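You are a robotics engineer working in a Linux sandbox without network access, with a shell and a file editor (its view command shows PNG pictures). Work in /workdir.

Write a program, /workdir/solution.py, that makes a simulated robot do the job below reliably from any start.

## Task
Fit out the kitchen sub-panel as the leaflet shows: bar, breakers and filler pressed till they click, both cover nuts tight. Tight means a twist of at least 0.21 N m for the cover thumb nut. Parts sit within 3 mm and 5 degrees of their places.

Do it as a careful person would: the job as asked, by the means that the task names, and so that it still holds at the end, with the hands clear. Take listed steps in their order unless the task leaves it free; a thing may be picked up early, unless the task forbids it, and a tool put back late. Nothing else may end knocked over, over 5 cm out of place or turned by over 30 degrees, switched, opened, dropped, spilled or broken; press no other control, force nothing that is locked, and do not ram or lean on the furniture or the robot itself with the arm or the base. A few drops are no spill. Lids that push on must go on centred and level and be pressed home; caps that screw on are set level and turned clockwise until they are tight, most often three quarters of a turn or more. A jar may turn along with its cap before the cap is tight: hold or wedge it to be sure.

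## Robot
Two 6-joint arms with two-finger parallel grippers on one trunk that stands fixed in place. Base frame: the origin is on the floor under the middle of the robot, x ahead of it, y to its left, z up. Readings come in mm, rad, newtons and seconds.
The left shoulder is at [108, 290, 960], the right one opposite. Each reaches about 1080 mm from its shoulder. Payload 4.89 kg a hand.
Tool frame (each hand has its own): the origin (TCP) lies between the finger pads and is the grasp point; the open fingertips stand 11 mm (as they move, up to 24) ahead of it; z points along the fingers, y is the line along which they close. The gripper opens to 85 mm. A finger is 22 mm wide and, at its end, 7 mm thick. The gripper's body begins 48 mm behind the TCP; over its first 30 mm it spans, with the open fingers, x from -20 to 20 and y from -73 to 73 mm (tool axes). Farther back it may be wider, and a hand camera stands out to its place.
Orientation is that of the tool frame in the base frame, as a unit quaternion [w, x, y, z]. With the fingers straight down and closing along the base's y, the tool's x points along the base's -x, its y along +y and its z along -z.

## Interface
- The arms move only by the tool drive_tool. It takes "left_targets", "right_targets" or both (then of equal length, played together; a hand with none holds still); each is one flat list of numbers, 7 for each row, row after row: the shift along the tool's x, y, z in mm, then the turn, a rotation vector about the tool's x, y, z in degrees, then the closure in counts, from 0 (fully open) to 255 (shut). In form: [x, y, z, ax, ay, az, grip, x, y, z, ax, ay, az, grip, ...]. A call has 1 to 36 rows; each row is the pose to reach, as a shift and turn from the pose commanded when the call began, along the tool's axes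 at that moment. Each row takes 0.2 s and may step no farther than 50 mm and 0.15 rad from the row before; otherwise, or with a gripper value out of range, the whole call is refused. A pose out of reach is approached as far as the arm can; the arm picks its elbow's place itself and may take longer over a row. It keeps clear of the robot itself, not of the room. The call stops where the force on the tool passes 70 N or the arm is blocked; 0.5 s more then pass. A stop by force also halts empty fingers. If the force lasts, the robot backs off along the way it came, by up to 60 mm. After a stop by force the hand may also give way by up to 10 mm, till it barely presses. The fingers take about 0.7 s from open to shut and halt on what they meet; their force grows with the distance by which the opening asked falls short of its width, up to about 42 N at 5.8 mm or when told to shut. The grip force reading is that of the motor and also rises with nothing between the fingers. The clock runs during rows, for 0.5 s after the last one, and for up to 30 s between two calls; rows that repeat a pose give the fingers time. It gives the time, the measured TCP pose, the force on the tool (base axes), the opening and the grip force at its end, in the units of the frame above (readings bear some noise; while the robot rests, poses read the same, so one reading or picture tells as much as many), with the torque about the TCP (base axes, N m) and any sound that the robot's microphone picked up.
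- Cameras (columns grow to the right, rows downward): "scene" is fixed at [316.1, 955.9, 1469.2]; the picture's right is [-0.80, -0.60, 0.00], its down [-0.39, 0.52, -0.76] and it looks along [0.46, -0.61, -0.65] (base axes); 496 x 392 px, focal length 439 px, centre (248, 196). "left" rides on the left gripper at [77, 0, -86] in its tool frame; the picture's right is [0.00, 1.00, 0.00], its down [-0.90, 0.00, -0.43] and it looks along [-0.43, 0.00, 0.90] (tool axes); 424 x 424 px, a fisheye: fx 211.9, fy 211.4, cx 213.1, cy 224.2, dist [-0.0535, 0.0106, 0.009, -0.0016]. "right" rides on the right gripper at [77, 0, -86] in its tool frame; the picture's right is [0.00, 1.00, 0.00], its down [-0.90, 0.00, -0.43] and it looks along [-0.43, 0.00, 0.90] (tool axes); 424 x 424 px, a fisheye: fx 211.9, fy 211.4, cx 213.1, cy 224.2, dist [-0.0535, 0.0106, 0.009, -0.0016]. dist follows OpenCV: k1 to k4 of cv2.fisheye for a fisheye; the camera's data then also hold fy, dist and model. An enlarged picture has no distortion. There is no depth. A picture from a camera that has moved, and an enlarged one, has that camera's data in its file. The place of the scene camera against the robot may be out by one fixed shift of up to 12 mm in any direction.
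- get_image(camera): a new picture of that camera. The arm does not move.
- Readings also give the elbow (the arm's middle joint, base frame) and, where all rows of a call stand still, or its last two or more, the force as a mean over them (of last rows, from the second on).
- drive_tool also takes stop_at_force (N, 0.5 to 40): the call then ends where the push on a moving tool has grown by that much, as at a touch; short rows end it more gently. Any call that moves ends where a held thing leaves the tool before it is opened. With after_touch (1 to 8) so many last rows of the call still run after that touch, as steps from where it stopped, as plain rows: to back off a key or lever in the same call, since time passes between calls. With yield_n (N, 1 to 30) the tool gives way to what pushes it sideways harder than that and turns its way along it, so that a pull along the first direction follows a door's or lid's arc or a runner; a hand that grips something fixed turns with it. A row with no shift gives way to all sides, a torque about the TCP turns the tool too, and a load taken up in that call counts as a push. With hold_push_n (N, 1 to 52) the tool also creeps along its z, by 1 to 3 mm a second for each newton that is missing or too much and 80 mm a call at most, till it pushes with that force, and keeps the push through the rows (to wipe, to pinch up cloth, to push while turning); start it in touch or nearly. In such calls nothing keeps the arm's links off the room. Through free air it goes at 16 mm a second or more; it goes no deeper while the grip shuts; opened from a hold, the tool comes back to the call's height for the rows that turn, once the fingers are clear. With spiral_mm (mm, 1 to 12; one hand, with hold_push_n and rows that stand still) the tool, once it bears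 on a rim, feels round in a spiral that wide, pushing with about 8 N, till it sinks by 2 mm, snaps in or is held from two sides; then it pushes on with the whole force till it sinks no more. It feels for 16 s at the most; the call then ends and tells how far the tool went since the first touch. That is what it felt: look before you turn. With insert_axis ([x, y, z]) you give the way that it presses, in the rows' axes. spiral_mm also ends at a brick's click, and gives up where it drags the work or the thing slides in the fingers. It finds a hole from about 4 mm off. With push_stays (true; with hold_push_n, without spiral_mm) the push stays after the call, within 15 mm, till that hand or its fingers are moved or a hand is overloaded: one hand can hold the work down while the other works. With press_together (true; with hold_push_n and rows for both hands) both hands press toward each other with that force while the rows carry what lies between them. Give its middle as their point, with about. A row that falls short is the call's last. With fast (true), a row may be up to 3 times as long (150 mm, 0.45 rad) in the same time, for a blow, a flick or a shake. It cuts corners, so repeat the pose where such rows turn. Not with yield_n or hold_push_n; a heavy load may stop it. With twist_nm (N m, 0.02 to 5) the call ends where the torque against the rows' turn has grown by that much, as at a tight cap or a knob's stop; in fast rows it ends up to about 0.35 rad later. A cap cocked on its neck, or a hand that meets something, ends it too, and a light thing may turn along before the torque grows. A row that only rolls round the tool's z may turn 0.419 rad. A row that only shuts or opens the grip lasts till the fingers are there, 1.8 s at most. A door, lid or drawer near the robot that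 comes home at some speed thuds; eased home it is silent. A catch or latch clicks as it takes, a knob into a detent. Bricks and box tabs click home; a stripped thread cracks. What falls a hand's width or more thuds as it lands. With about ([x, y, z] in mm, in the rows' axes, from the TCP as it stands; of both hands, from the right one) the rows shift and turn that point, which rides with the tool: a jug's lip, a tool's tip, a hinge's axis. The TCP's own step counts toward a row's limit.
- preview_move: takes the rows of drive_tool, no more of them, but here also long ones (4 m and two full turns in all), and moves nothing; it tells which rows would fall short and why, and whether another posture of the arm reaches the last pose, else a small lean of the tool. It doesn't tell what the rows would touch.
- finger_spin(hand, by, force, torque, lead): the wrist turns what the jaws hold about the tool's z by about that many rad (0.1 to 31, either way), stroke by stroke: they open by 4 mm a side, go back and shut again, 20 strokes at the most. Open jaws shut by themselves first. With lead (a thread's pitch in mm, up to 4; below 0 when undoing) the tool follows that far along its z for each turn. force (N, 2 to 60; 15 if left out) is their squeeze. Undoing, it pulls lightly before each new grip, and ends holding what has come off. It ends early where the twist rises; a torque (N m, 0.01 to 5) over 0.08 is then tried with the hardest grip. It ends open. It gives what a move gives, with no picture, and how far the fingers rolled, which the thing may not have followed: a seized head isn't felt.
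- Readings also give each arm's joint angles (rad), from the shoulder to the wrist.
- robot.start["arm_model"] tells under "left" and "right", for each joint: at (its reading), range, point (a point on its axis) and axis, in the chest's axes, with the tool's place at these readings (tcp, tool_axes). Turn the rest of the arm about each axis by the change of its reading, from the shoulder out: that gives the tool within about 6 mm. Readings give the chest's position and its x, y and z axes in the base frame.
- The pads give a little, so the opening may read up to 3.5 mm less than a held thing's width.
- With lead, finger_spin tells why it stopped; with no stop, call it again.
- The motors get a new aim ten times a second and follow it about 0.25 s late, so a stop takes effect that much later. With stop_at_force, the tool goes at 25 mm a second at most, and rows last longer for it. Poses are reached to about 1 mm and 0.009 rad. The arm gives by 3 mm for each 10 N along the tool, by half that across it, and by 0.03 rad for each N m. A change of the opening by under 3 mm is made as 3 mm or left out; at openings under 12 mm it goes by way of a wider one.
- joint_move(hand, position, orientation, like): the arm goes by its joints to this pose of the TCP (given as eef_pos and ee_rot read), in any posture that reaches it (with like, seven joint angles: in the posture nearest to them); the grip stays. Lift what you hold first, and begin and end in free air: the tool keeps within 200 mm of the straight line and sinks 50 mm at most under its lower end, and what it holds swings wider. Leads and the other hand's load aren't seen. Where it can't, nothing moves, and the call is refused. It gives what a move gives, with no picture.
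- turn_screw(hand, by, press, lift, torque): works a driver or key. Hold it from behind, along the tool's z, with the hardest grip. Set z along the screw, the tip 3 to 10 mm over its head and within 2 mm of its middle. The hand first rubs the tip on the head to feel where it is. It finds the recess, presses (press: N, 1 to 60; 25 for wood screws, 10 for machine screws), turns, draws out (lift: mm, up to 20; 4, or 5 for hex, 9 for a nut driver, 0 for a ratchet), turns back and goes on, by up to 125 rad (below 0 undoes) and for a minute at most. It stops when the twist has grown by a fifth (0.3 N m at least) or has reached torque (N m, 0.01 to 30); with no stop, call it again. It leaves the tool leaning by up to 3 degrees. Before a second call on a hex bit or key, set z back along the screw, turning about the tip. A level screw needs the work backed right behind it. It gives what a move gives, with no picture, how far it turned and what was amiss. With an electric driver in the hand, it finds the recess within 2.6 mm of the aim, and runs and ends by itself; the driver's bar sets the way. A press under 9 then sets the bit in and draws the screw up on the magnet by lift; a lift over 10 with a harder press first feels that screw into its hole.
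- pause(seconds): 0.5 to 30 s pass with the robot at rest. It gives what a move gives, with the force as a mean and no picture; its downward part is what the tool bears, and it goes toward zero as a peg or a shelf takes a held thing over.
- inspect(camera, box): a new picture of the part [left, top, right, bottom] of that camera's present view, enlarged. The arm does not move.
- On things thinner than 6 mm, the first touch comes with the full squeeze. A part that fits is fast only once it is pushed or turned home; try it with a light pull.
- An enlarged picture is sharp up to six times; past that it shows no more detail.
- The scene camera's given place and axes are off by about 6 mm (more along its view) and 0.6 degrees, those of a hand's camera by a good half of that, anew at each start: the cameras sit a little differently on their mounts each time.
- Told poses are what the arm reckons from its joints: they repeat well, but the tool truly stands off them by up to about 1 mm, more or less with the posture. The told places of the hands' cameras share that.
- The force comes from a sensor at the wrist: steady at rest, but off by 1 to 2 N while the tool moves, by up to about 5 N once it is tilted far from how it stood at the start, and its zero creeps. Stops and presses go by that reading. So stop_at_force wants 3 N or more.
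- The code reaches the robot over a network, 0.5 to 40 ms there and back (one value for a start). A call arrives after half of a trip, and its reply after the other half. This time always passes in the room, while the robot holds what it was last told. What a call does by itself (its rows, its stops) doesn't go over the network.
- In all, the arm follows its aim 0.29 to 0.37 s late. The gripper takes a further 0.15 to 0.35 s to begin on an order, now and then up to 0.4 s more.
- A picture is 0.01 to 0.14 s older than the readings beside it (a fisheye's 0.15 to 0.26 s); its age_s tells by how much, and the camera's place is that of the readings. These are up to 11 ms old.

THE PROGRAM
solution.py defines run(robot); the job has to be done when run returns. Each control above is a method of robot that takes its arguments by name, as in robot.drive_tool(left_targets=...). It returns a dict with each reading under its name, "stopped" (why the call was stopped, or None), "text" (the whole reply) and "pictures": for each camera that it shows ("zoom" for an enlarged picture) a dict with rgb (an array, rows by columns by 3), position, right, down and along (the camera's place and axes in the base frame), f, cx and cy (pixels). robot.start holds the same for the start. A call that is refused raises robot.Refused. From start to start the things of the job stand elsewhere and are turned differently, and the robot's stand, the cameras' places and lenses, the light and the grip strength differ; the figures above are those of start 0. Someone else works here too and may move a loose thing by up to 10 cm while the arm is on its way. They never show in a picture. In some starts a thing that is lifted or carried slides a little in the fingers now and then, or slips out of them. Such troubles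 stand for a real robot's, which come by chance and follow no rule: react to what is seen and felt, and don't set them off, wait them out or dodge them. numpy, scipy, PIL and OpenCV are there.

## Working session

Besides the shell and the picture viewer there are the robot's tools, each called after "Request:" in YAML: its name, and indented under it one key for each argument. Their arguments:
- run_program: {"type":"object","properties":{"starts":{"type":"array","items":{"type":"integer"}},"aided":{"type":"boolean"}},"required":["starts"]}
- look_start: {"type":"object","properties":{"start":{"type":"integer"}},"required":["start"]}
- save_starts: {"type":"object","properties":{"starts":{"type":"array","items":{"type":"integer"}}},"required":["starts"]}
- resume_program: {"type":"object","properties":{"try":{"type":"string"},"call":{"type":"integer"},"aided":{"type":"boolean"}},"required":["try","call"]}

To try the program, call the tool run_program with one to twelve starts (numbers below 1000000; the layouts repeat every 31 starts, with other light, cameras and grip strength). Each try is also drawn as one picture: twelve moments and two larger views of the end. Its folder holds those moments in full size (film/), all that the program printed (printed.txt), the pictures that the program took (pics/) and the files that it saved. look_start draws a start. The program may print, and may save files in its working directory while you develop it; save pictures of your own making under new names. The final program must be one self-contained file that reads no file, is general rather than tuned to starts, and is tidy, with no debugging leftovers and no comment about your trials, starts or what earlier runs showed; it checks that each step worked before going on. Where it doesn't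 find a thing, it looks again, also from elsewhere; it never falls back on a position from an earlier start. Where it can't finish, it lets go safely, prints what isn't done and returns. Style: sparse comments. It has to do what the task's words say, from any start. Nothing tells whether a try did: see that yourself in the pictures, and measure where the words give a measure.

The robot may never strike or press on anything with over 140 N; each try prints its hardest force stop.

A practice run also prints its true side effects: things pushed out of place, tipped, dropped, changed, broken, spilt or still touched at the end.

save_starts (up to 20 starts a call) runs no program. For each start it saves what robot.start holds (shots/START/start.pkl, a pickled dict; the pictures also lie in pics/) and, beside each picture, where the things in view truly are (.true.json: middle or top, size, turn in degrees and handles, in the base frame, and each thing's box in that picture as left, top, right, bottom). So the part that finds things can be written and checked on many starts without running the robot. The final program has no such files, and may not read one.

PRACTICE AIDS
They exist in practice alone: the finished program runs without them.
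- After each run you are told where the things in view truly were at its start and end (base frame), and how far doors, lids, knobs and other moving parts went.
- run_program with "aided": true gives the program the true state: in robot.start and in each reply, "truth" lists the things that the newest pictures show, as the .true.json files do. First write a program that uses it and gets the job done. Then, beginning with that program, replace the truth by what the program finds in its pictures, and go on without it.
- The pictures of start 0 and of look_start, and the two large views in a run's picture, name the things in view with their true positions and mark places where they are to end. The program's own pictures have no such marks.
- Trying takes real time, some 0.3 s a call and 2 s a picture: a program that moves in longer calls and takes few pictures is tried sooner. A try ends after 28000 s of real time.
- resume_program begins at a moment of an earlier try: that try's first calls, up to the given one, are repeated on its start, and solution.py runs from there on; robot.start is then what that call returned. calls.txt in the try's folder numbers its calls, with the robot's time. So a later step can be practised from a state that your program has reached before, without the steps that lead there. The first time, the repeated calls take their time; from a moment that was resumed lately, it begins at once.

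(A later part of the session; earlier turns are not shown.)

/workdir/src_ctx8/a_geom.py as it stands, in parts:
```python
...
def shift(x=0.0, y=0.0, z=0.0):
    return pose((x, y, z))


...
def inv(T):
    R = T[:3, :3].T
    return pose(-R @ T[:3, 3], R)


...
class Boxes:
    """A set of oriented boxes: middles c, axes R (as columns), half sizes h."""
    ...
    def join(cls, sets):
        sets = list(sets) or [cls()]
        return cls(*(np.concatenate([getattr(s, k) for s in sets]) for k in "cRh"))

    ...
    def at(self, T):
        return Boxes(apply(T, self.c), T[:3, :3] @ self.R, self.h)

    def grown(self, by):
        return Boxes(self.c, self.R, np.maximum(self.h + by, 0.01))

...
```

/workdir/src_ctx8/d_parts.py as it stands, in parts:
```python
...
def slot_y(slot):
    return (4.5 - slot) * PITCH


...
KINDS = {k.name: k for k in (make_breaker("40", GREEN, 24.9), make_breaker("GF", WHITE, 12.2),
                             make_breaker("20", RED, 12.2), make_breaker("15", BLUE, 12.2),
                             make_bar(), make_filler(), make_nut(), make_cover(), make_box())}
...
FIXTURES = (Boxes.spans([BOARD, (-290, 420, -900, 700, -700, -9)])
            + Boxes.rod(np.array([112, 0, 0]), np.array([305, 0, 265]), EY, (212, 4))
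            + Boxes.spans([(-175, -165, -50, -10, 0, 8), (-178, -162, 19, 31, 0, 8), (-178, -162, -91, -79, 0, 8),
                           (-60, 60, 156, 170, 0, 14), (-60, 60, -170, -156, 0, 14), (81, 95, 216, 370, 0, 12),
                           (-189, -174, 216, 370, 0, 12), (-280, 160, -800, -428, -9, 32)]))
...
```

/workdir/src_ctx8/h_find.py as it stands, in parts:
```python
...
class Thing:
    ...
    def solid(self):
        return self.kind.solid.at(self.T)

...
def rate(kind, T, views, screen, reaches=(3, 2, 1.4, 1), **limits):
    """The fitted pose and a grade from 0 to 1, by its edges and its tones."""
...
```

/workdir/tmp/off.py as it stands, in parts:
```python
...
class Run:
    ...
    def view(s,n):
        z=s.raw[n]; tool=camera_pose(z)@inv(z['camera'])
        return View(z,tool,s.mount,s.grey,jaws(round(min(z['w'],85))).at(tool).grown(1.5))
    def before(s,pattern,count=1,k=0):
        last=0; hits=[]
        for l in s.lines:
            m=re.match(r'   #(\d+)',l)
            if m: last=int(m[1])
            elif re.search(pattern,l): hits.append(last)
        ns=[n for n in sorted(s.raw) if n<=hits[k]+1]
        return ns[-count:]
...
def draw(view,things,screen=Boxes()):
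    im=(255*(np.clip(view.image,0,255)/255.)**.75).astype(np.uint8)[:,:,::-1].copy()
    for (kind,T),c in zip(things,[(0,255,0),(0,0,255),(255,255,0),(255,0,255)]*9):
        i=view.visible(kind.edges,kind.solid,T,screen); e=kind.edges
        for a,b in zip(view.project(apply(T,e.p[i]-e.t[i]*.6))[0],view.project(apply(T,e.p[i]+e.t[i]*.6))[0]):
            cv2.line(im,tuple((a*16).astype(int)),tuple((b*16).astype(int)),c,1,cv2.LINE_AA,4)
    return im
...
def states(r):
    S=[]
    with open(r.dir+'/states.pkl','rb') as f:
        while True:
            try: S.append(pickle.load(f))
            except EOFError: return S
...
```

View /workdir/runs/031_start117/film.png

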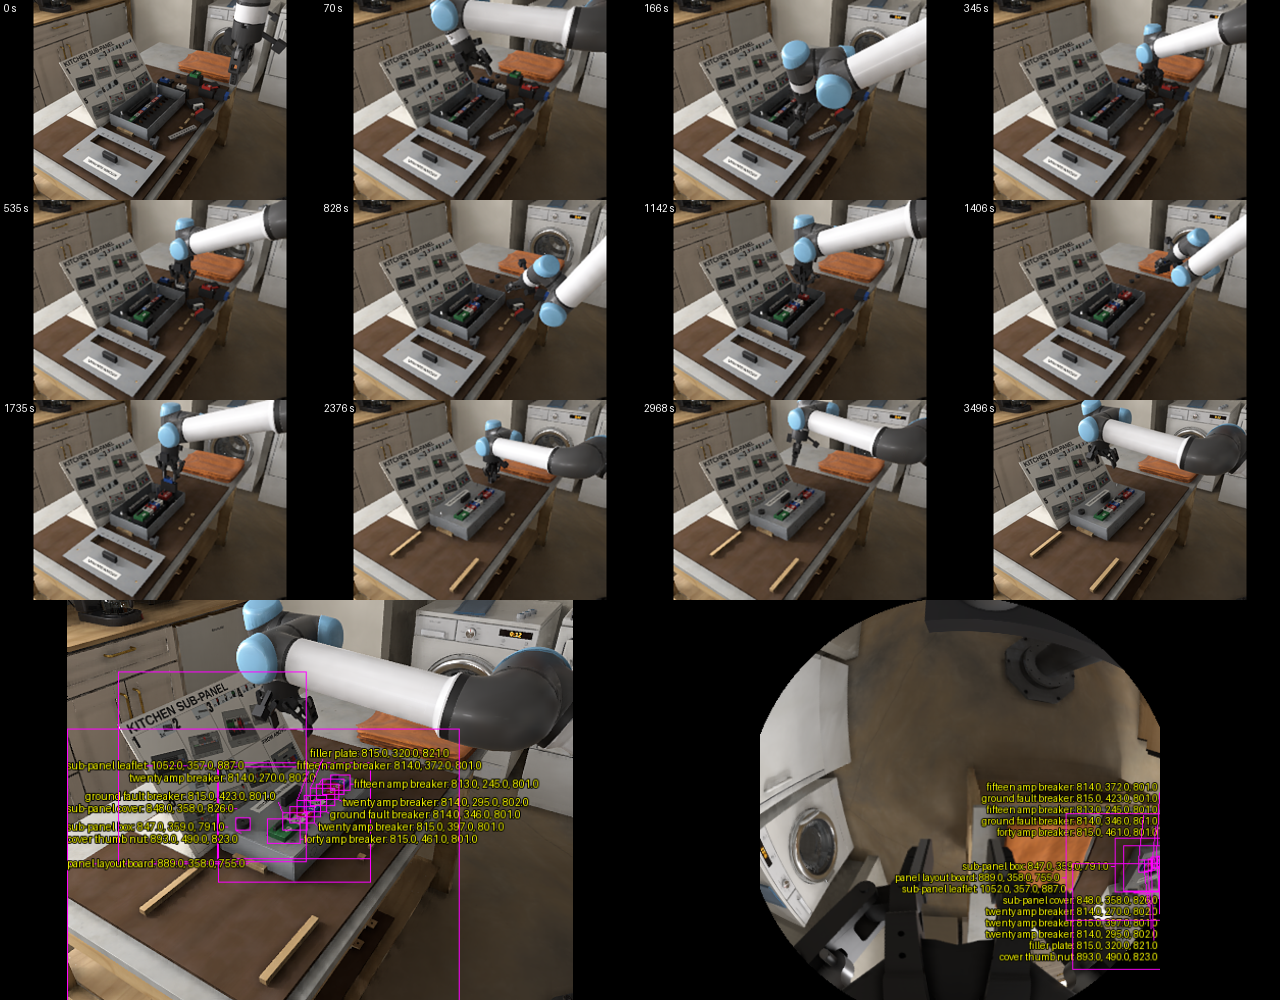

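```bash
cd /workdir && grep -n -A16 "^in seat \(20\|GF\|15\)" runs/031_start117/trace.txt | cut -c1-230 | sed -n 1,125p
```

```text
261:in seat GF 0.77 [-0.31  0.3   0.8 ]
262-   #252 drive l1 t580  [827.3, 470.3, 910.5] F [-0.5, -0.3, -0.5] w 58.80 0.00  
263-   #253 drive l10 t582  [814.3, 422.1, 896.6] F [0.3, 0.0, -0.6] w 58.80 0.10  
264-   #254 drive l6 t584  [814.3, 421.9, 856.4] F [-0.6, 0.1, 0.1] w 58.80 0.10  
265-   #255 drive l10 t587 {'stop_at_force': 6} [814.5, 422.0, 836.7] F [-0.2, 0.0, -0.1] w 58.80 0.10  
266-   #256 drive l1 t589  [814.5, 422.0, 836.9] F [-0.3, 0.1, -0.5] w 44.00 47.50  
267-   #257 drive l32 t592 {'stop_at_force': 25} [814.8, 422.0, 836.8] F [-0.7, 0.3, 1.9] w 44.00 46.90 STOP stopped in row 15 (left hand): force got 
268-   #258 drive l32 t598 {'stop_at_force': 40} [814.3, 422.1, 835.5] F [-4.0, -1.6, 3.8] w 44.00 47.80 STOP stopped in row 23 (left hand): force got ['heard: snap']
269-   #259 drive l1 t599  [814.2, 422.1, 835.5] F [0.2, 0.1, -0.1] w 56.00 0.10  
270-   #260 drive l5 t601  [814.6, 422.5, 848.1] F [-0.4, 0.1, -1.3] w 56.00 0.00  
271-   #261 drive l9 t604  [814.4, 422.1, 923.8] F [-0.2, 0.2, -0.5] w 56.00 0.10  
272-   #262 drive l1 t605  [814.4, 422.1, 923.9] F [0.0, 0.2, -0.3] w 85.10 0.00  
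273-   #263 drive l16 t609  [824.9, 422.5, 920.2] F [-0.7, 0.4, -0.1] w 85.10 0.00  
274-   #265 drive l22 t614  [826.5, 470.8, 909.9] F [-0.8, -0.3, -1.0] w 85.10 0.00  
275-seated GF 0.79 [-0.44  0.21 -0.2 ] [0.03 0.6  0.17]
276-STEP 20 breaker in slot 4
277-   #267 drive l12 t617  [772.6, 150.9, 895.9] F [-1.0, -0.2, -0.7] w 85.10 0.00  
--
311:in seat 20 0.75 [-0.17  0.42  1.32]
312-   #302 drive l1 t685  [826.2, 444.7, 910.5] F [-0.9, -0.4, -0.9] w 58.80 0.10  
313-   #303 drive l10 t688  [814.3, 396.8, 896.9] F [0.4, 0.3, -0.5] w 58.80 0.00  
314-   #304 drive l6 t689  [814.1, 396.7, 857.3] F [-0.3, 0.0, 0.0] w 58.80 0.10  
315-   #305 drive l10 t692 {'stop_at_force': 6} [814.3, 396.5, 836.7] F [-0.5, 0.3, -0.5] w 58.80 0.10  
316-   #306 drive l1 t694  [814.3, 396.5, 836.9] F [-0.4, 0.2, 0.0] w 44.00 48.10  
317-   #307 drive l32 t698 {'stop_at_force': 25} [813.9, 396.5, 835.9] F [-4.8, -1.0, 0.4] w 44.00 47.60 STOP stopped in row 15 (left hand): force got ['heard: snap']
318-   #308 drive l1 t699  [814.8, 396.9, 835.8] F [-0.3, 0.0, 0.1] w 56.00 0.10  
319-   #309 drive l5 t701  [814.2, 396.7, 850.1] F [-0.7, 0.3, -1.0] w 56.00 0.20  
320-   #310 drive l9 t703  [814.1, 396.5, 925.3] F [-0.7, -0.3, -0.9] w 56.00 0.10  
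321-   #311 drive l1 t704  [814.1, 396.5, 925.3] F [-0.7, -0.2, -0.9] w 85.10 0.00  
322-   #312 drive l16 t708  [825.1, 396.8, 921.4] F [-0.4, 0.2, -0.7] w 85.10 0.10  
323-   #314 drive l22 t714  [826.1, 445.4, 911.2] F [-1.3, -0.2, -0.9] w 85.10 0.10  
324-seated 20 0.76 [-0.42  0.07  0.15] [ 0.05  0.69 -0.09]
325-STEP 15 breaker in slot 5
326-   #316 drive l9 t716  [886.7, 236.0, 899.6] F [-2.4, 0.6, 0.3] w 85.10 0.00  
327-   #318 drive l16 t720  [897.6, 139.7, 935.5] F [0.9, -0.1, -1.5] w 85.10 0.00  
--
359:in seat 15 0.73 [-0.03 -0.01  0.81]
360-   #351 drive l1 t784  [826.0, 419.8, 910.8] F [-0.8, -0.3, -0.1] w 58.80 0.10  
361-   #352 drive l10 t786  [814.1, 371.7, 896.5] F [0.1, 0.5, -0.6] w 58.80 0.10  
362-   #353 drive l6 t788  [814.2, 371.5, 857.0] F [-0.4, 0.2, -0.6] w 58.80 0.20  
363-   #354 drive l10 t791 {'stop_at_force': 6} [814.2, 371.5, 835.9] F [-0.5, -0.1, -0.6] w 58.80 0.10  
364-   #355 drive l1 t793  [814.2, 371.4, 836.1] F [0.1, -0.3, 0.3] w 44.00 46.60  
365-   #356 drive l32 t796 {'stop_at_force': 25} [813.8, 371.4, 835.1] F [-4.4, -1.1, 1.0] w 44.00 46.50 STOP stopped in row 15 (left hand): force got ['heard: snap']
366-   #357 drive l1 t797  [814.5, 371.4, 834.7] F [-0.5, 0.0, -0.6] w 56.00 0.00  
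367-   #358 drive l5 t799  [814.2, 371.1, 848.5] F [-0.6, -0.3, -0.6] w 56.00 0.00  
368-   #359 drive l9 t802  [814.1, 371.1, 924.9] F [-0.6, -0.1, -0.6] w 56.00 0.10  
369-   #360 drive l1 t803  [814.1, 371.1, 924.9] F [-0.9, 0.1, -0.5] w 85.10 0.00  
370-   #361 drive l16 t807  [824.6, 371.2, 921.0] F [-0.5, 0.0, 0.0] w 85.10 0.10  
371-   #363 drive l22 t812  [826.1, 419.9, 910.4] F [-1.2, -0.6, -0.6] w 85.10 0.10  
372-seated 15 0.76 [-0.38  0.1   0.8 ] [ 0.04  0.86 -0.32]
373-STEP GF breaker in slot 6
374-   #365 drive l9 t817  [748.3, 266.2, 885.6] F [-0.7, -0.3, -0.6] w 85.10 0.10  
375-   #367 drive l18 t821  [687.7, 205.8, 912.5] F [-0.2, 0.0, 0.0] w 85.10 0.10  
--
429:in seat GF 0.74 [-0.98  0.83  4.48]
430-   #420 drive l1 t935  [825.8, 394.2, 910.7] F [-1.0, -0.5, -0.9] w 58.80 0.00  
431-   #421 drive l10 t938  [813.8, 346.0, 900.7] F [0.5, 0.0, -0.3] w 58.80 0.00  
432-   #422 drive l6 t939  [813.9, 345.7, 860.4] F [-0.6, 0.2, -0.7] w 58.80 0.10  
433-   #423 drive l10 t942 {'stop_at_force': 6} [813.8, 345.7, 840.1] F [-0.3, -0.2, -0.4] w 58.80 0.10  
434-   #424 drive l1 t944  [813.8, 345.7, 840.2] F [-0.3, -0.6, -0.3] w 44.00 47.20  
435-   #425 drive l32 t948 {'stop_at_force': 25} [813.4, 345.3, 840.3] F [-3.3, -1.4, 2.7] w 44.00 47.50 STOP stopped in row 14 (left hand): force got ['heard: snap']
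436-   #426 drive l1 t949  [813.4, 345.2, 840.3] F [0.3, 0.1, -0.6] w 56.00 0.20  
437-   #427 drive l5 t951  [814.6, 345.9, 853.6] F [0.2, -0.1, -0.9] w 56.00 0.10  
438-   #428 drive l8 t953  [814.2, 345.8, 924.5] F [-0.6, -0.1, -0.9] w 56.00 0.00  
439-   #429 drive l1 t955  [814.2, 345.8, 924.5] F [-0.6, -0.1, -0.8] w 85.10 0.10  
440-   #430 drive l16 t959  [823.3, 346.7, 924.1] F [-0.8, -0.1, 0.3] w 85.10 0.10  
441-   #432 drive l22 t964  [825.3, 394.9, 913.7] F [-0.6, -0.2, -0.3] w 85.10 0.10  
442-seated GF 0.77 [-0.73  0.07  4.66] [-0.02  1.04  0.06]
443-TROUBLE the GF breaker in slot 6 is not home
444-   #434 drive l4 t966  [825.4, 395.1, 925.3] F [-1.0, -0.5, -0.8] w 85.10 0.30  
445-   #435 drive l22 t971  [907.1, 459.3, 928.0] F [0.7, -0.2, -0.5] w 85.10 0.10  
--
539:in seat 20 0.77 [-0.85  0.54  4.49]
540-   #529 drive l1 t1174  [825.5, 343.3, 909.9] F [-0.1, -0.2, -1.0] w 58.80 0.10  
541-   #530 drive l10 t1177  [813.3, 295.1, 900.2] F [0.4, -0.1, -0.5] w 58.80 0.10  
542-   #531 drive l6 t1178  [813.8, 295.2, 860.4] F [0.2, 0.3, -0.7] w 58.80 0.00  
543-   #532 drive l10 t1181 {'stop_at_force': 6} [813.7, 295.1, 840.4] F [0.1, -0.3, 0.0] w 58.80 0.00  
544-   #533 drive l1 t1183  [813.1, 294.5, 840.5] F [-3.1, -1.7, 1.8] w 44.00 46.60  ['heard: snap']
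545-   #534 drive l32 t1187 {'stop_at_force': 25} [813.1, 294.5, 840.5] F [-3.0, -1.5, 1.8] w 44.00 46.20 STOP stopped in row 15 (left hand): force got 
546-   #535 drive l32 t1192 {'stop_at_force': 40} [813.2, 294.5, 840.5] F [-3.5, -1.9, 1.7] w 44.00 46.20 STOP stopped in row 23 (left hand): force got 
547-   #536 drive l15 t1195 {'hold_push_n': 52} [813.4, 294.4, 837.7] F [-16.8, 0.0, 51.4] w 44.00 47.40  
548-   #537 drive l1 t1198  [813.2, 294.4, 837.7] F [0.2, -0.3, -0.6] w 56.00 0.00  
549-   #538 drive l5 t1199  [813.8, 294.5, 830.4] F [-1.5, -2.3, 11.1] w 56.80 3.60  
550-   #539 drive l3 t1200  [813.4, 295.2, 845.7] F [0.2, -0.3, -0.7] w 56.00 0.00  
551-   #540 drive l9 t1203  [813.4, 294.8, 925.3] F [-0.3, -0.7, -1.2] w 56.00 0.10  
552-   #541 drive l1 t1204  [813.4, 294.8, 925.3] F [0.0, -0.6, -0.5] w 85.10 0.10  
553-   #542 drive l16 t1208  [823.1, 295.0, 924.9] F [-0.7, 0.2, -0.9] w 85.10 0.10  
554-   #544 drive l22 t1213  [825.0, 343.3, 914.4] F [-0.7, -0.3, -0.7] w 85.10 0.10  
555-seated 20 0.72 [-0.45  0.15  0.22] [ 0.11  0.51 -0.11]
--
611:in seat 20 0.77 [-0.1  -0.02  4.49]
612-   #601 drive l1 t1337  [825.4, 318.1, 910.7] F [-0.6, -0.4, -1.0] w 58.80 0.00  
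613-   #602 drive l10 t1339  [813.7, 269.7, 900.6] F [-0.5, 0.2, -0.5] w 58.80 0.10  
614-   #603 drive l6 t1341  [813.6, 269.6, 860.1] F [0.2, -0.3, -0.8] w 58.80 0.00  
615-   #604 drive l10 t1344 {'stop_at_force': 6} [813.7, 269.4, 840.2] F [0.0, -0.5, 0.0] w 58.80 0.10  
616-   #605 drive l1 t1346  [813.7, 269.4, 840.3] F [-0.1, -0.3, -0.4] w 44.00 47.40  
617-   #606 drive l32 t1349 {'stop_at_force': 25} [814.1, 269.4, 840.3] F [-1.2, -0.4, 2.7] w 44.00 47.40 STOP stopped in row 15 (left hand): force got 
618-   #607 drive l32 t1355 {'stop_at_force': 40} [813.1, 269.3, 839.0] F [-3.9, -1.8, 1.9] w 44.00 47.00 STOP stopped in row 23 (left hand): force got ['heard: snap']
619-   #608 drive l1 t1356  [813.0, 269.3, 839.1] F [0.2, -0.7, -0.8] w 56.00 0.10  
620-   #609 drive l5 t1358  [813.1, 270.0, 852.0] F [-0.1, -0.1, -1.0] w 56.00 0.10  
621-   #610 drive l8 t1360  [813.7, 269.8, 923.9] F [0.1, 0.0, -1.1] w 56.00 0.10  
622-   #611 drive l1 t1362  [813.7, 269.8, 923.9] F [0.1, -0.2, -1.2] w 85.10 0.10  
623-   #612 drive l16 t1366  [824.1, 269.8, 923.6] F [-0.4, -0.4, -0.7] w 85.10 0.00  
624-   #614 drive l22 t1371  [825.8, 318.2, 913.2] F [-0.4, -0.8, -0.9] w 85.10 0.20  
625-seated 20 0.76 [-0.42  0.16 -0.08] [-0.01  0.3   0.24]
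626-STEP 15 breaker in slot 10
627-   #616 drive l21 t1378  [726.0, 64.9, 857.8] F [-0.9, -0.7, -1.5] w 85.10 0.00  
--
681:in seat 15 0.76 [-0.8  -0.36  4.21]
682-   #671 drive l1 t1497  [825.2, 292.7, 910.8] F [-0.3, -1.0, -1.1] w 58.80 0.10  
683-   #672 drive l10 t1500  [813.1, 244.4, 900.4] F [0.4, 0.3, -1.0] w 58.80 0.10  
684-   #673 drive l6 t1501  [813.3, 244.5, 860.1] F [0.2, -0.7, -0.5] w 58.80 0.10  
685-   #674 drive l10 t1504 {'stop_at_force': 6} [813.5, 244.6, 840.5] F [0.3, -0.6, -0.8] w 58.80 0.00  
686-   #675 drive l1 t1506  [813.5, 244.6, 840.7] F [0.1, -0.6, -0.6] w 44.00 47.30  
687-   #676 drive l32 t1510 {'stop_at_force': 25} [813.1, 244.5, 839.1] F [-5.6, 1.3, 1.0] w 44.00 47.40 STOP stopped in row 14 (left hand): force got ['heard: snap']
688-   #677 drive l1 t1511  [813.0, 244.5, 839.1] F [0.2, 0.2, -0.9] w 56.00 0.00  
689-   #678 drive l5 t1513  [814.0, 244.2, 853.1] F [0.3, -0.3, -1.4] w 56.00 0.10  
690-   #679 drive l8 t1515  [813.5, 244.3, 925.6] F [0.3, -0.2, -1.4] w 56.00 0.00  
691-   #680 drive l1 t1516  [813.5, 244.3, 925.5] F [0.4, -0.2, -1.6] w 85.10 0.10  
692-   #681 drive l16 t1520  [823.3, 244.2, 925.1] F [0.4, -0.2, -0.5] w 85.10 0.10  
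693-   #683 drive l22 t1526  [826.0, 292.5, 914.0] F [-0.2, -0.1, -1.2] w 85.10 0.10  
694-seated 15 0.79 [-0.79 -0.16  3.86] [-0.09  2.27 -0.09]
695-TROUBLE the 15 breaker in slot 10 is not home
696-   #685 drive l4 t1527  [824.8, 293.0, 925.2] F [-0.3, -0.9, -1.7] w 85.10 0.10  
697-   #686 drive l22 t1532  [907.7, 460.2, 928.4] F [0.9, -0.8, -0.8] w 85.10 0.00  
```

```bash
cd /workdir/tmp && cat > t3.py <<'EOF'
from off import *
r=Run('031_start117')
S=states(r)
ims=[]
for pat,k,name,slot in (('^in seat 20',1,'20',7),('^seated 20',1,'20',7),('^in seat GF',1,'GF',5),('^seated GF',1,'GF',5)):
    ns=r.before(pat,2,k); views=[r.view(n) for n in ns]
    s=[s for s in S if s['n']<=ns[-1]][-1]
    known=FIXTURES.at(r.box)+KINDS['box'].solid.at(s['box'])+Boxes.join(KINDS[a].solid.at(T) for a,T in s['fitted'])
    seat=s['box']@shift(-33,slot_y(slot),12.5)
    fits=[rate(KINDS[name],seat@shift(z=z),views,known.grown(-1)) for z in (0,1,2,3,5)]
    print(pat,ns,[( (inv(seat)@T)[:3,3].round(1),round(g,2)) for T,g in fits])
    for v in views: ims.append(draw(v,[(KINDS[name],fits[0][0]),(KINDS[name],fits[-1][0])],known.grown(-1)))
cv2.imwrite('m.png',np.vstack([np.hstack(ims[:4]),np.hstack(ims[4:])]))
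EOF
python3 t3.py; grep -c "hold_push_n': 52" ../runs/02[6-9]*/trace.txt ../runs/03*/trace.txt | grep -v ":0"
```

```text
^in seat 20 [526, 528] [(array([-0.6,  0.7, -0. ]), np.float64(0.72)), (array([-0.6,  0.7,  0. ]), np.float64(0.72)), (array([-0.5,  0.7,  0.6]), np.float64(0.69)), (array([-0. ,  0.6,  3.1]), np.float64(0.75)), (array([-0.8,  0.5,  4.5]), np.float64(0.77))]
^seated 20 [543, 545] [(array([-0.4,  0.1,  0.2]), np.float64(0.72)), (array([-0.4,  0.2,  0.3]), np.float64(0.72)), (array([-0.4,  0.1,  0.3]), np.float64(0.72)), (array([0. , 0.2, 3.1]), np.float64(0.72)), (array([-0.4,  0. ,  5. ]), np.float64(0.69))]
^in seat GF [417, 419] [(array([-0.7,  0.4, -0. ]), np.float64(0.74)), (array([-0.7,  0.5,  0.1]), np.float64(0.72)), (array([-0.7,  0.4,  0.3]), np.float64(0.71)), (array([-0.1,  0.2,  3.2]), np.float64(0.66)), (array([-0.7,  0.4,  4.6]), np.float64(0.72))]
^seated GF [431, 433] [(array([-0.3, -0.2, -0.1]), np.float64(0.74)), (array([-0.3, -0.2, -0. ]), np.float64(0.74)), (array([-0.2, -0.2,  0.2]), np.float64(0.73)), (array([ 0.4, -0.2,  3. ]), np.float64(0.7)), (array([ 1. , -0.4,  5.4]), np.float64(0.74))]
../runs/029_start103/trace.txt:1
../runs/029_start99/trace.txt:2
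../runs/031_start117/trace.txt:2
```

View /workdir/tmp/m.png

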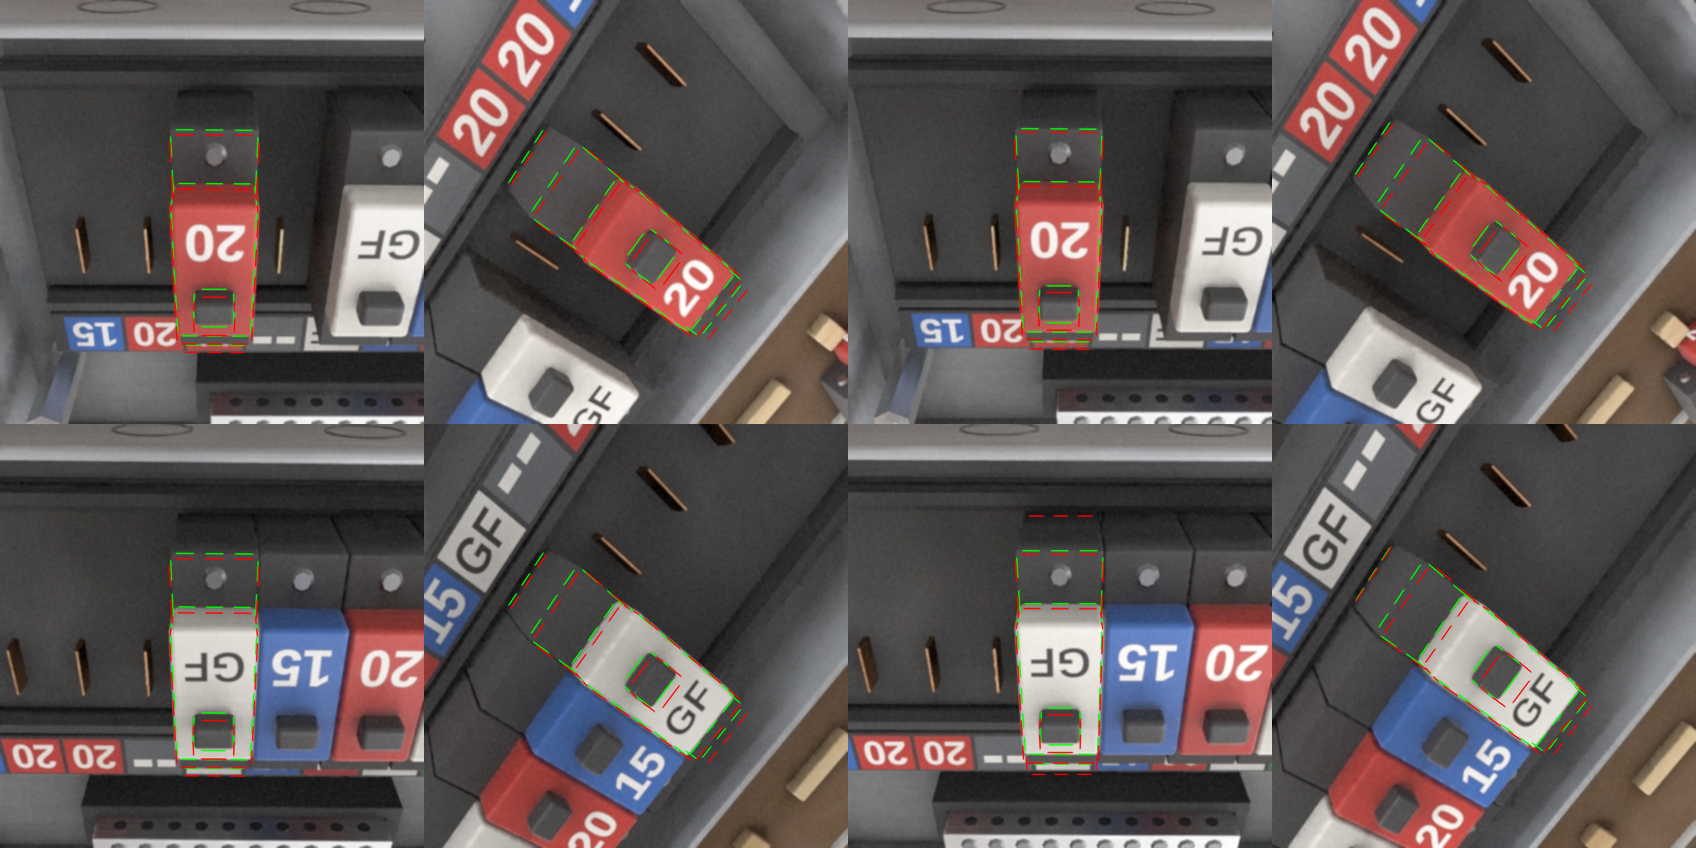

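```bash
cd /workdir && grep -h -B2 -A5 "hold_push_n': 52" runs/029_start103/trace.txt runs/029_start99/trace.txt runs/031_start117/trace.txt | cut -c1-200; grep -h -A4 "hold_push_n': 8" runs/02*/trace.txt | cut -c1-200 | head -30
```

```text
   #341 drive l32 t813 {'stop_at_force': 25} [823.1, 343.0, 835.2] F [0.2, 0.1, 3.8] w 44.10 41.70 STOP stopped in row 15 (left hand): force got 
   #342 drive l32 t818 {'stop_at_force': 40} [823.2, 343.0, 835.2] F [-2.5, -1.3, 4.4] w 44.10 40.90 STOP stopped in row 22 (left hand): force got 
   #343 drive l15 t821 {'hold_push_n': 52} [823.2, 342.9, 832.3] F [-11.6, 0.4, 51.7] w 44.10 42.30  
   #344 drive l1 t823  [823.1, 343.0, 832.3] F [1.3, 0.1, 0.8] w 56.20 0.00  
   #345 drive l5 t826  [823.4, 342.9, 830.1] F [-4.5, -0.1, 20.2] w 55.10 7.70  
   #346 drive l3 t828  [823.4, 342.9, 836.2] F [1.0, 0.5, 0.6] w 56.20 0.00  
   #347 drive l9 t830  [822.6, 343.0, 924.1] F [1.5, 0.0, 0.5] w 56.20 0.10  
   #348 drive l1 t832  [822.7, 343.0, 924.1] F [1.3, 0.1, 0.2] w 85.10 0.10  
--
   #404 drive l32 t943 {'stop_at_force': 25} [822.2, 282.3, 834.7] F [0.0, 0.1, 3.9] w 44.10 41.30 STOP stopped in row 15 (left hand): force got 
   #405 drive l32 t949 {'stop_at_force': 40} [822.2, 282.3, 834.6] F [-0.4, 0.1, 4.3] w 44.10 41.10 STOP stopped in row 23 (left hand): force got 
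   #406 drive l15 t952 {'hold_push_n': 52} [822.4, 282.1, 831.9] F [-10.5, 0.4, 52.1] w 44.10 41.90  
   #407 drive l1 t954  [822.3, 282.1, 831.9] F [0.6, 0.6, 0.7] w 55.90 0.00  
   #408 drive l5 t956  [822.3, 282.2, 829.7] F [-2.2, -1.2, 20.9] w 55.10 8.00  
   #409 drive l3 t957  [821.7, 282.7, 834.5] F [1.1, 0.7, 0.3] w 53.20 0.10 STOP stopped in row 3 (left hand): the held thing left the tool; the commanded pose is now the measured one 
TROUBLE a part slipped out of the left hand
   #410 drive l9 t959  [822.0, 282.5, 924.6] F [0.8, 0.7, 0.7] w 56.20 0.10  
--
   #466 drive l32 t1085 {'stop_at_force': 25} [822.0, 282.2, 835.3] F [-0.3, -0.1, 4.2] w 44.10 42.10 STOP stopped in row 14 (left hand): force got 
   #467 drive l32 t1090 {'stop_at_force': 40} [822.1, 282.1, 835.2] F [-0.2, 0.2, 3.4] w 44.10 41.50 STOP stopped in row 23 (left hand): force got 
   #468 drive l15 t1093 {'hold_push_n': 52} [822.4, 282.4, 831.8] F [-12.9, 1.8, 52.9] w 44.10 41.60  
   #469 drive l1 t1095  [822.3, 282.4, 831.8] F [0.4, 0.2, 1.0] w 55.90 0.10  
   #470 drive l5 t1097  [822.6, 282.2, 829.8] F [-4.6, 0.8, 20.1] w 54.70 10.00  
   #471 drive l3 t1099  [822.1, 282.9, 835.5] F [0.4, 0.5, 0.7] w 56.20 0.20  
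   #472 drive l9 t1101  [821.7, 282.6, 923.9] F [1.2, 0.4, 0.3] w 56.20 0.10  
   #473 drive l1 t1103  [821.7, 282.6, 924.0] F [1.1, 0.5, 0.4] w 85.10 0.30  
--
   #534 drive l32 t1187 {'stop_at_force': 25} [813.1, 294.5, 840.5] F [-3.0, -1.5, 1.8] w 44.00 46.20 STOP stopped in row 15 (left hand): force got 
   #535 drive l32 t1192 {'stop_at_force': 40} [813.2, 294.5, 840.5] F [-3.5, -1.9, 1.7] w 44.00 46.20 STOP stopped in row 23 (left hand): force got 
   #536 drive l15 t1195 {'hold_push_n': 52} [813.4, 294.4, 837.7] F [-16.8, 0.0, 51.4] w 44.00 47.40  
   #537 drive l1 t1198  [813.2, 294.4, 837.7] F [0.2, -0.3, -0.6] w 56.00 0.00  
   #538 drive l5 t1199  [813.8, 294.5, 830.4] F [-1.5, -2.3, 11.1] w 56.80 3.60  
   #539 drive l3 t1200  [813.4, 295.2, 845.7] F [0.2, -0.3, -0.7] w 56.00 0.00  
   #540 drive l9 t1203  [813.4, 294.8, 925.3] F [-0.3, -0.7, -1.2] w 56.00 0.10  
   #541 drive l1 t1204  [813.4, 294.8, 925.3] F [0.0, -0.6, -0.5] w 85.10 0.10  
--
   #1019 drive l32 t2316 {'stop_at_force': 25} [815.7, 320.5, 847.1] F [-3.9, -1.5, 4.5] w 16.00 48.10 STOP stopped in row 16 (left hand): force got 
   #1020 drive l32 t2321 {'stop_at_force': 40} [815.8, 320.4, 846.7] F [-3.3, -1.4, 4.6] w 16.00 47.80 STOP stopped in row 23 (left hand): force got 
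   #1021 drive l15 t2325 {'hold_push_n': 52} [815.1, 319.3, 843.5] F [-16.9, -2.7, 52.0] w 16.00 47.80  ['heard: snap']
   #1022 drive l1 t2327  [815.0, 319.3, 843.5] F [0.1, 0.6, -0.9] w 27.70 0.10  
   #1023 drive l5 t2329  [815.7, 319.4, 842.0] F [-5.2, -2.1, 20.6] w 28.80 4.30  
   #1024 drive l3 t2330  [816.0, 320.7, 846.4] F [0.5, 0.7, -1.0] w 27.70 0.00  
   #1025 drive l9 t2333  [815.7, 320.6, 925.1] F [-0.2, 0.7, -1.4] w 27.70 0.10  
   #1026 drive l1 t2334  [815.7, 320.6, 925.1] F [0.0, 0.6, -1.3] w 85.10 0.00  
   #66 drive l27 t188 {'hold_push_n': 8} [761.0, 331.5, 790.4] F [-2.3, -1.5, 8.1] w 0.00 32.90  
   #67 drive l5 t189  [761.4, 332.0, 806.5] F [-0.8, 0.0, -0.7] w 0.00 34.30  
   #68 drive l3 t191  [761.2, 332.0, 810.5] F [0.1, 0.8, -0.8] w 0.00 34.50  
   #69 drive l11 t194  [760.6, 332.2, 924.9] F [-0.5, 0.0, -0.3] w 0.00 34.70  
   #70 drive l1 t195  [760.6, 332.1, 924.9] F [-0.5, 0.0, -0.5] w 85.20 0.10  
--
   #96 drive l27 t282 {'hold_push_n': 8} [755.2, 406.6, 790.2] F [1.8, -3.1, 7.0] w 0.00 32.30  
   #97 drive l5 t284  [753.7, 408.4, 806.0] F [-0.4, -0.5, -0.2] w 0.00 31.00  
   #98 drive l3 t285  [755.5, 407.3, 810.0] F [-0.4, -0.5, -0.4] w 0.00 30.80  
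   #99 drive l11 t288  [755.3, 406.8, 925.0] F [-0.9, -0.8, -0.9] w 0.00 30.40  
   #100 drive l1 t290  [755.0, 406.8, 924.7] F [-1.1, -0.5, -0.4] w 84.80 0.00  
--
   #704 drive l27 t1898 {'hold_push_n': 8} [852.4, 265.4, 839.0] F [-0.9, 4.0, 7.2] w 0.00 22.50  
   #705 drive l5 t1899  [851.3, 264.5, 853.8] F [1.1, 0.8, -2.3] w 0.00 25.80  
   #706 drive l3 t1901  [853.2, 265.6, 858.8] F [0.2, 1.1, -2.5] w 0.00 25.80  
   #707 drive l8 t1903  [853.2, 265.6, 924.5] F [0.2, 0.6, -1.2] w 0.00 25.50  
   #708 drive l1 t1905  [853.2, 265.6, 924.5] F [0.2, 0.7, -1.3] w 85.30 0.10  
--
   #665 drive l27 t1600 {'hold_push_n': 8} [705.2, 319.1, 826.5] F [0.9, -3.4, 9.4] w 0.00 48.80  
   #666 drive l5 t1601  [704.8, 320.1, 841.5] F [1.2, 0.7, -1.5] w 0.00 48.40  
   #667 drive l3 t1603  [705.3, 319.7, 846.7] F [1.0, -0.1, -1.0] w 0.00 48.60  
   #668 drive l9 t1605  [705.3, 319.4, 923.4] F [1.1, 0.5, -1.2] w 0.00 48.90  
   #669 drive l1 t1607  [705.2, 319.4, 923.4] F [0.9, 0.4, -1.4] w 85.20 0.00  
--
   #678 drive l27 t1648 {'hold_push_n': 8} [709.4, 329.4, 829.0] F [1.4, -0.8, 7.4] w 0.00 48.50  
   #679 drive l5 t1650  [708.0, 329.9, 844.7] F [0.6, 0.4, -1.6] w 0.00 49.50  
   #680 drive l3 t1651  [708.9, 329.0, 848.8] F [0.5, 0.2, -0.7] w 0.00 49.10  
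   #681 drive l8 t1653  [709.5, 329.7, 923.1] F [0.7, 0.4, -1.1] w 0.00 49.20  
   #682 drive l1 t1655  [709.5, 329.7, 923.2] F [0.6, 0.0, -1.1] w 85.20 0.00  
--
```

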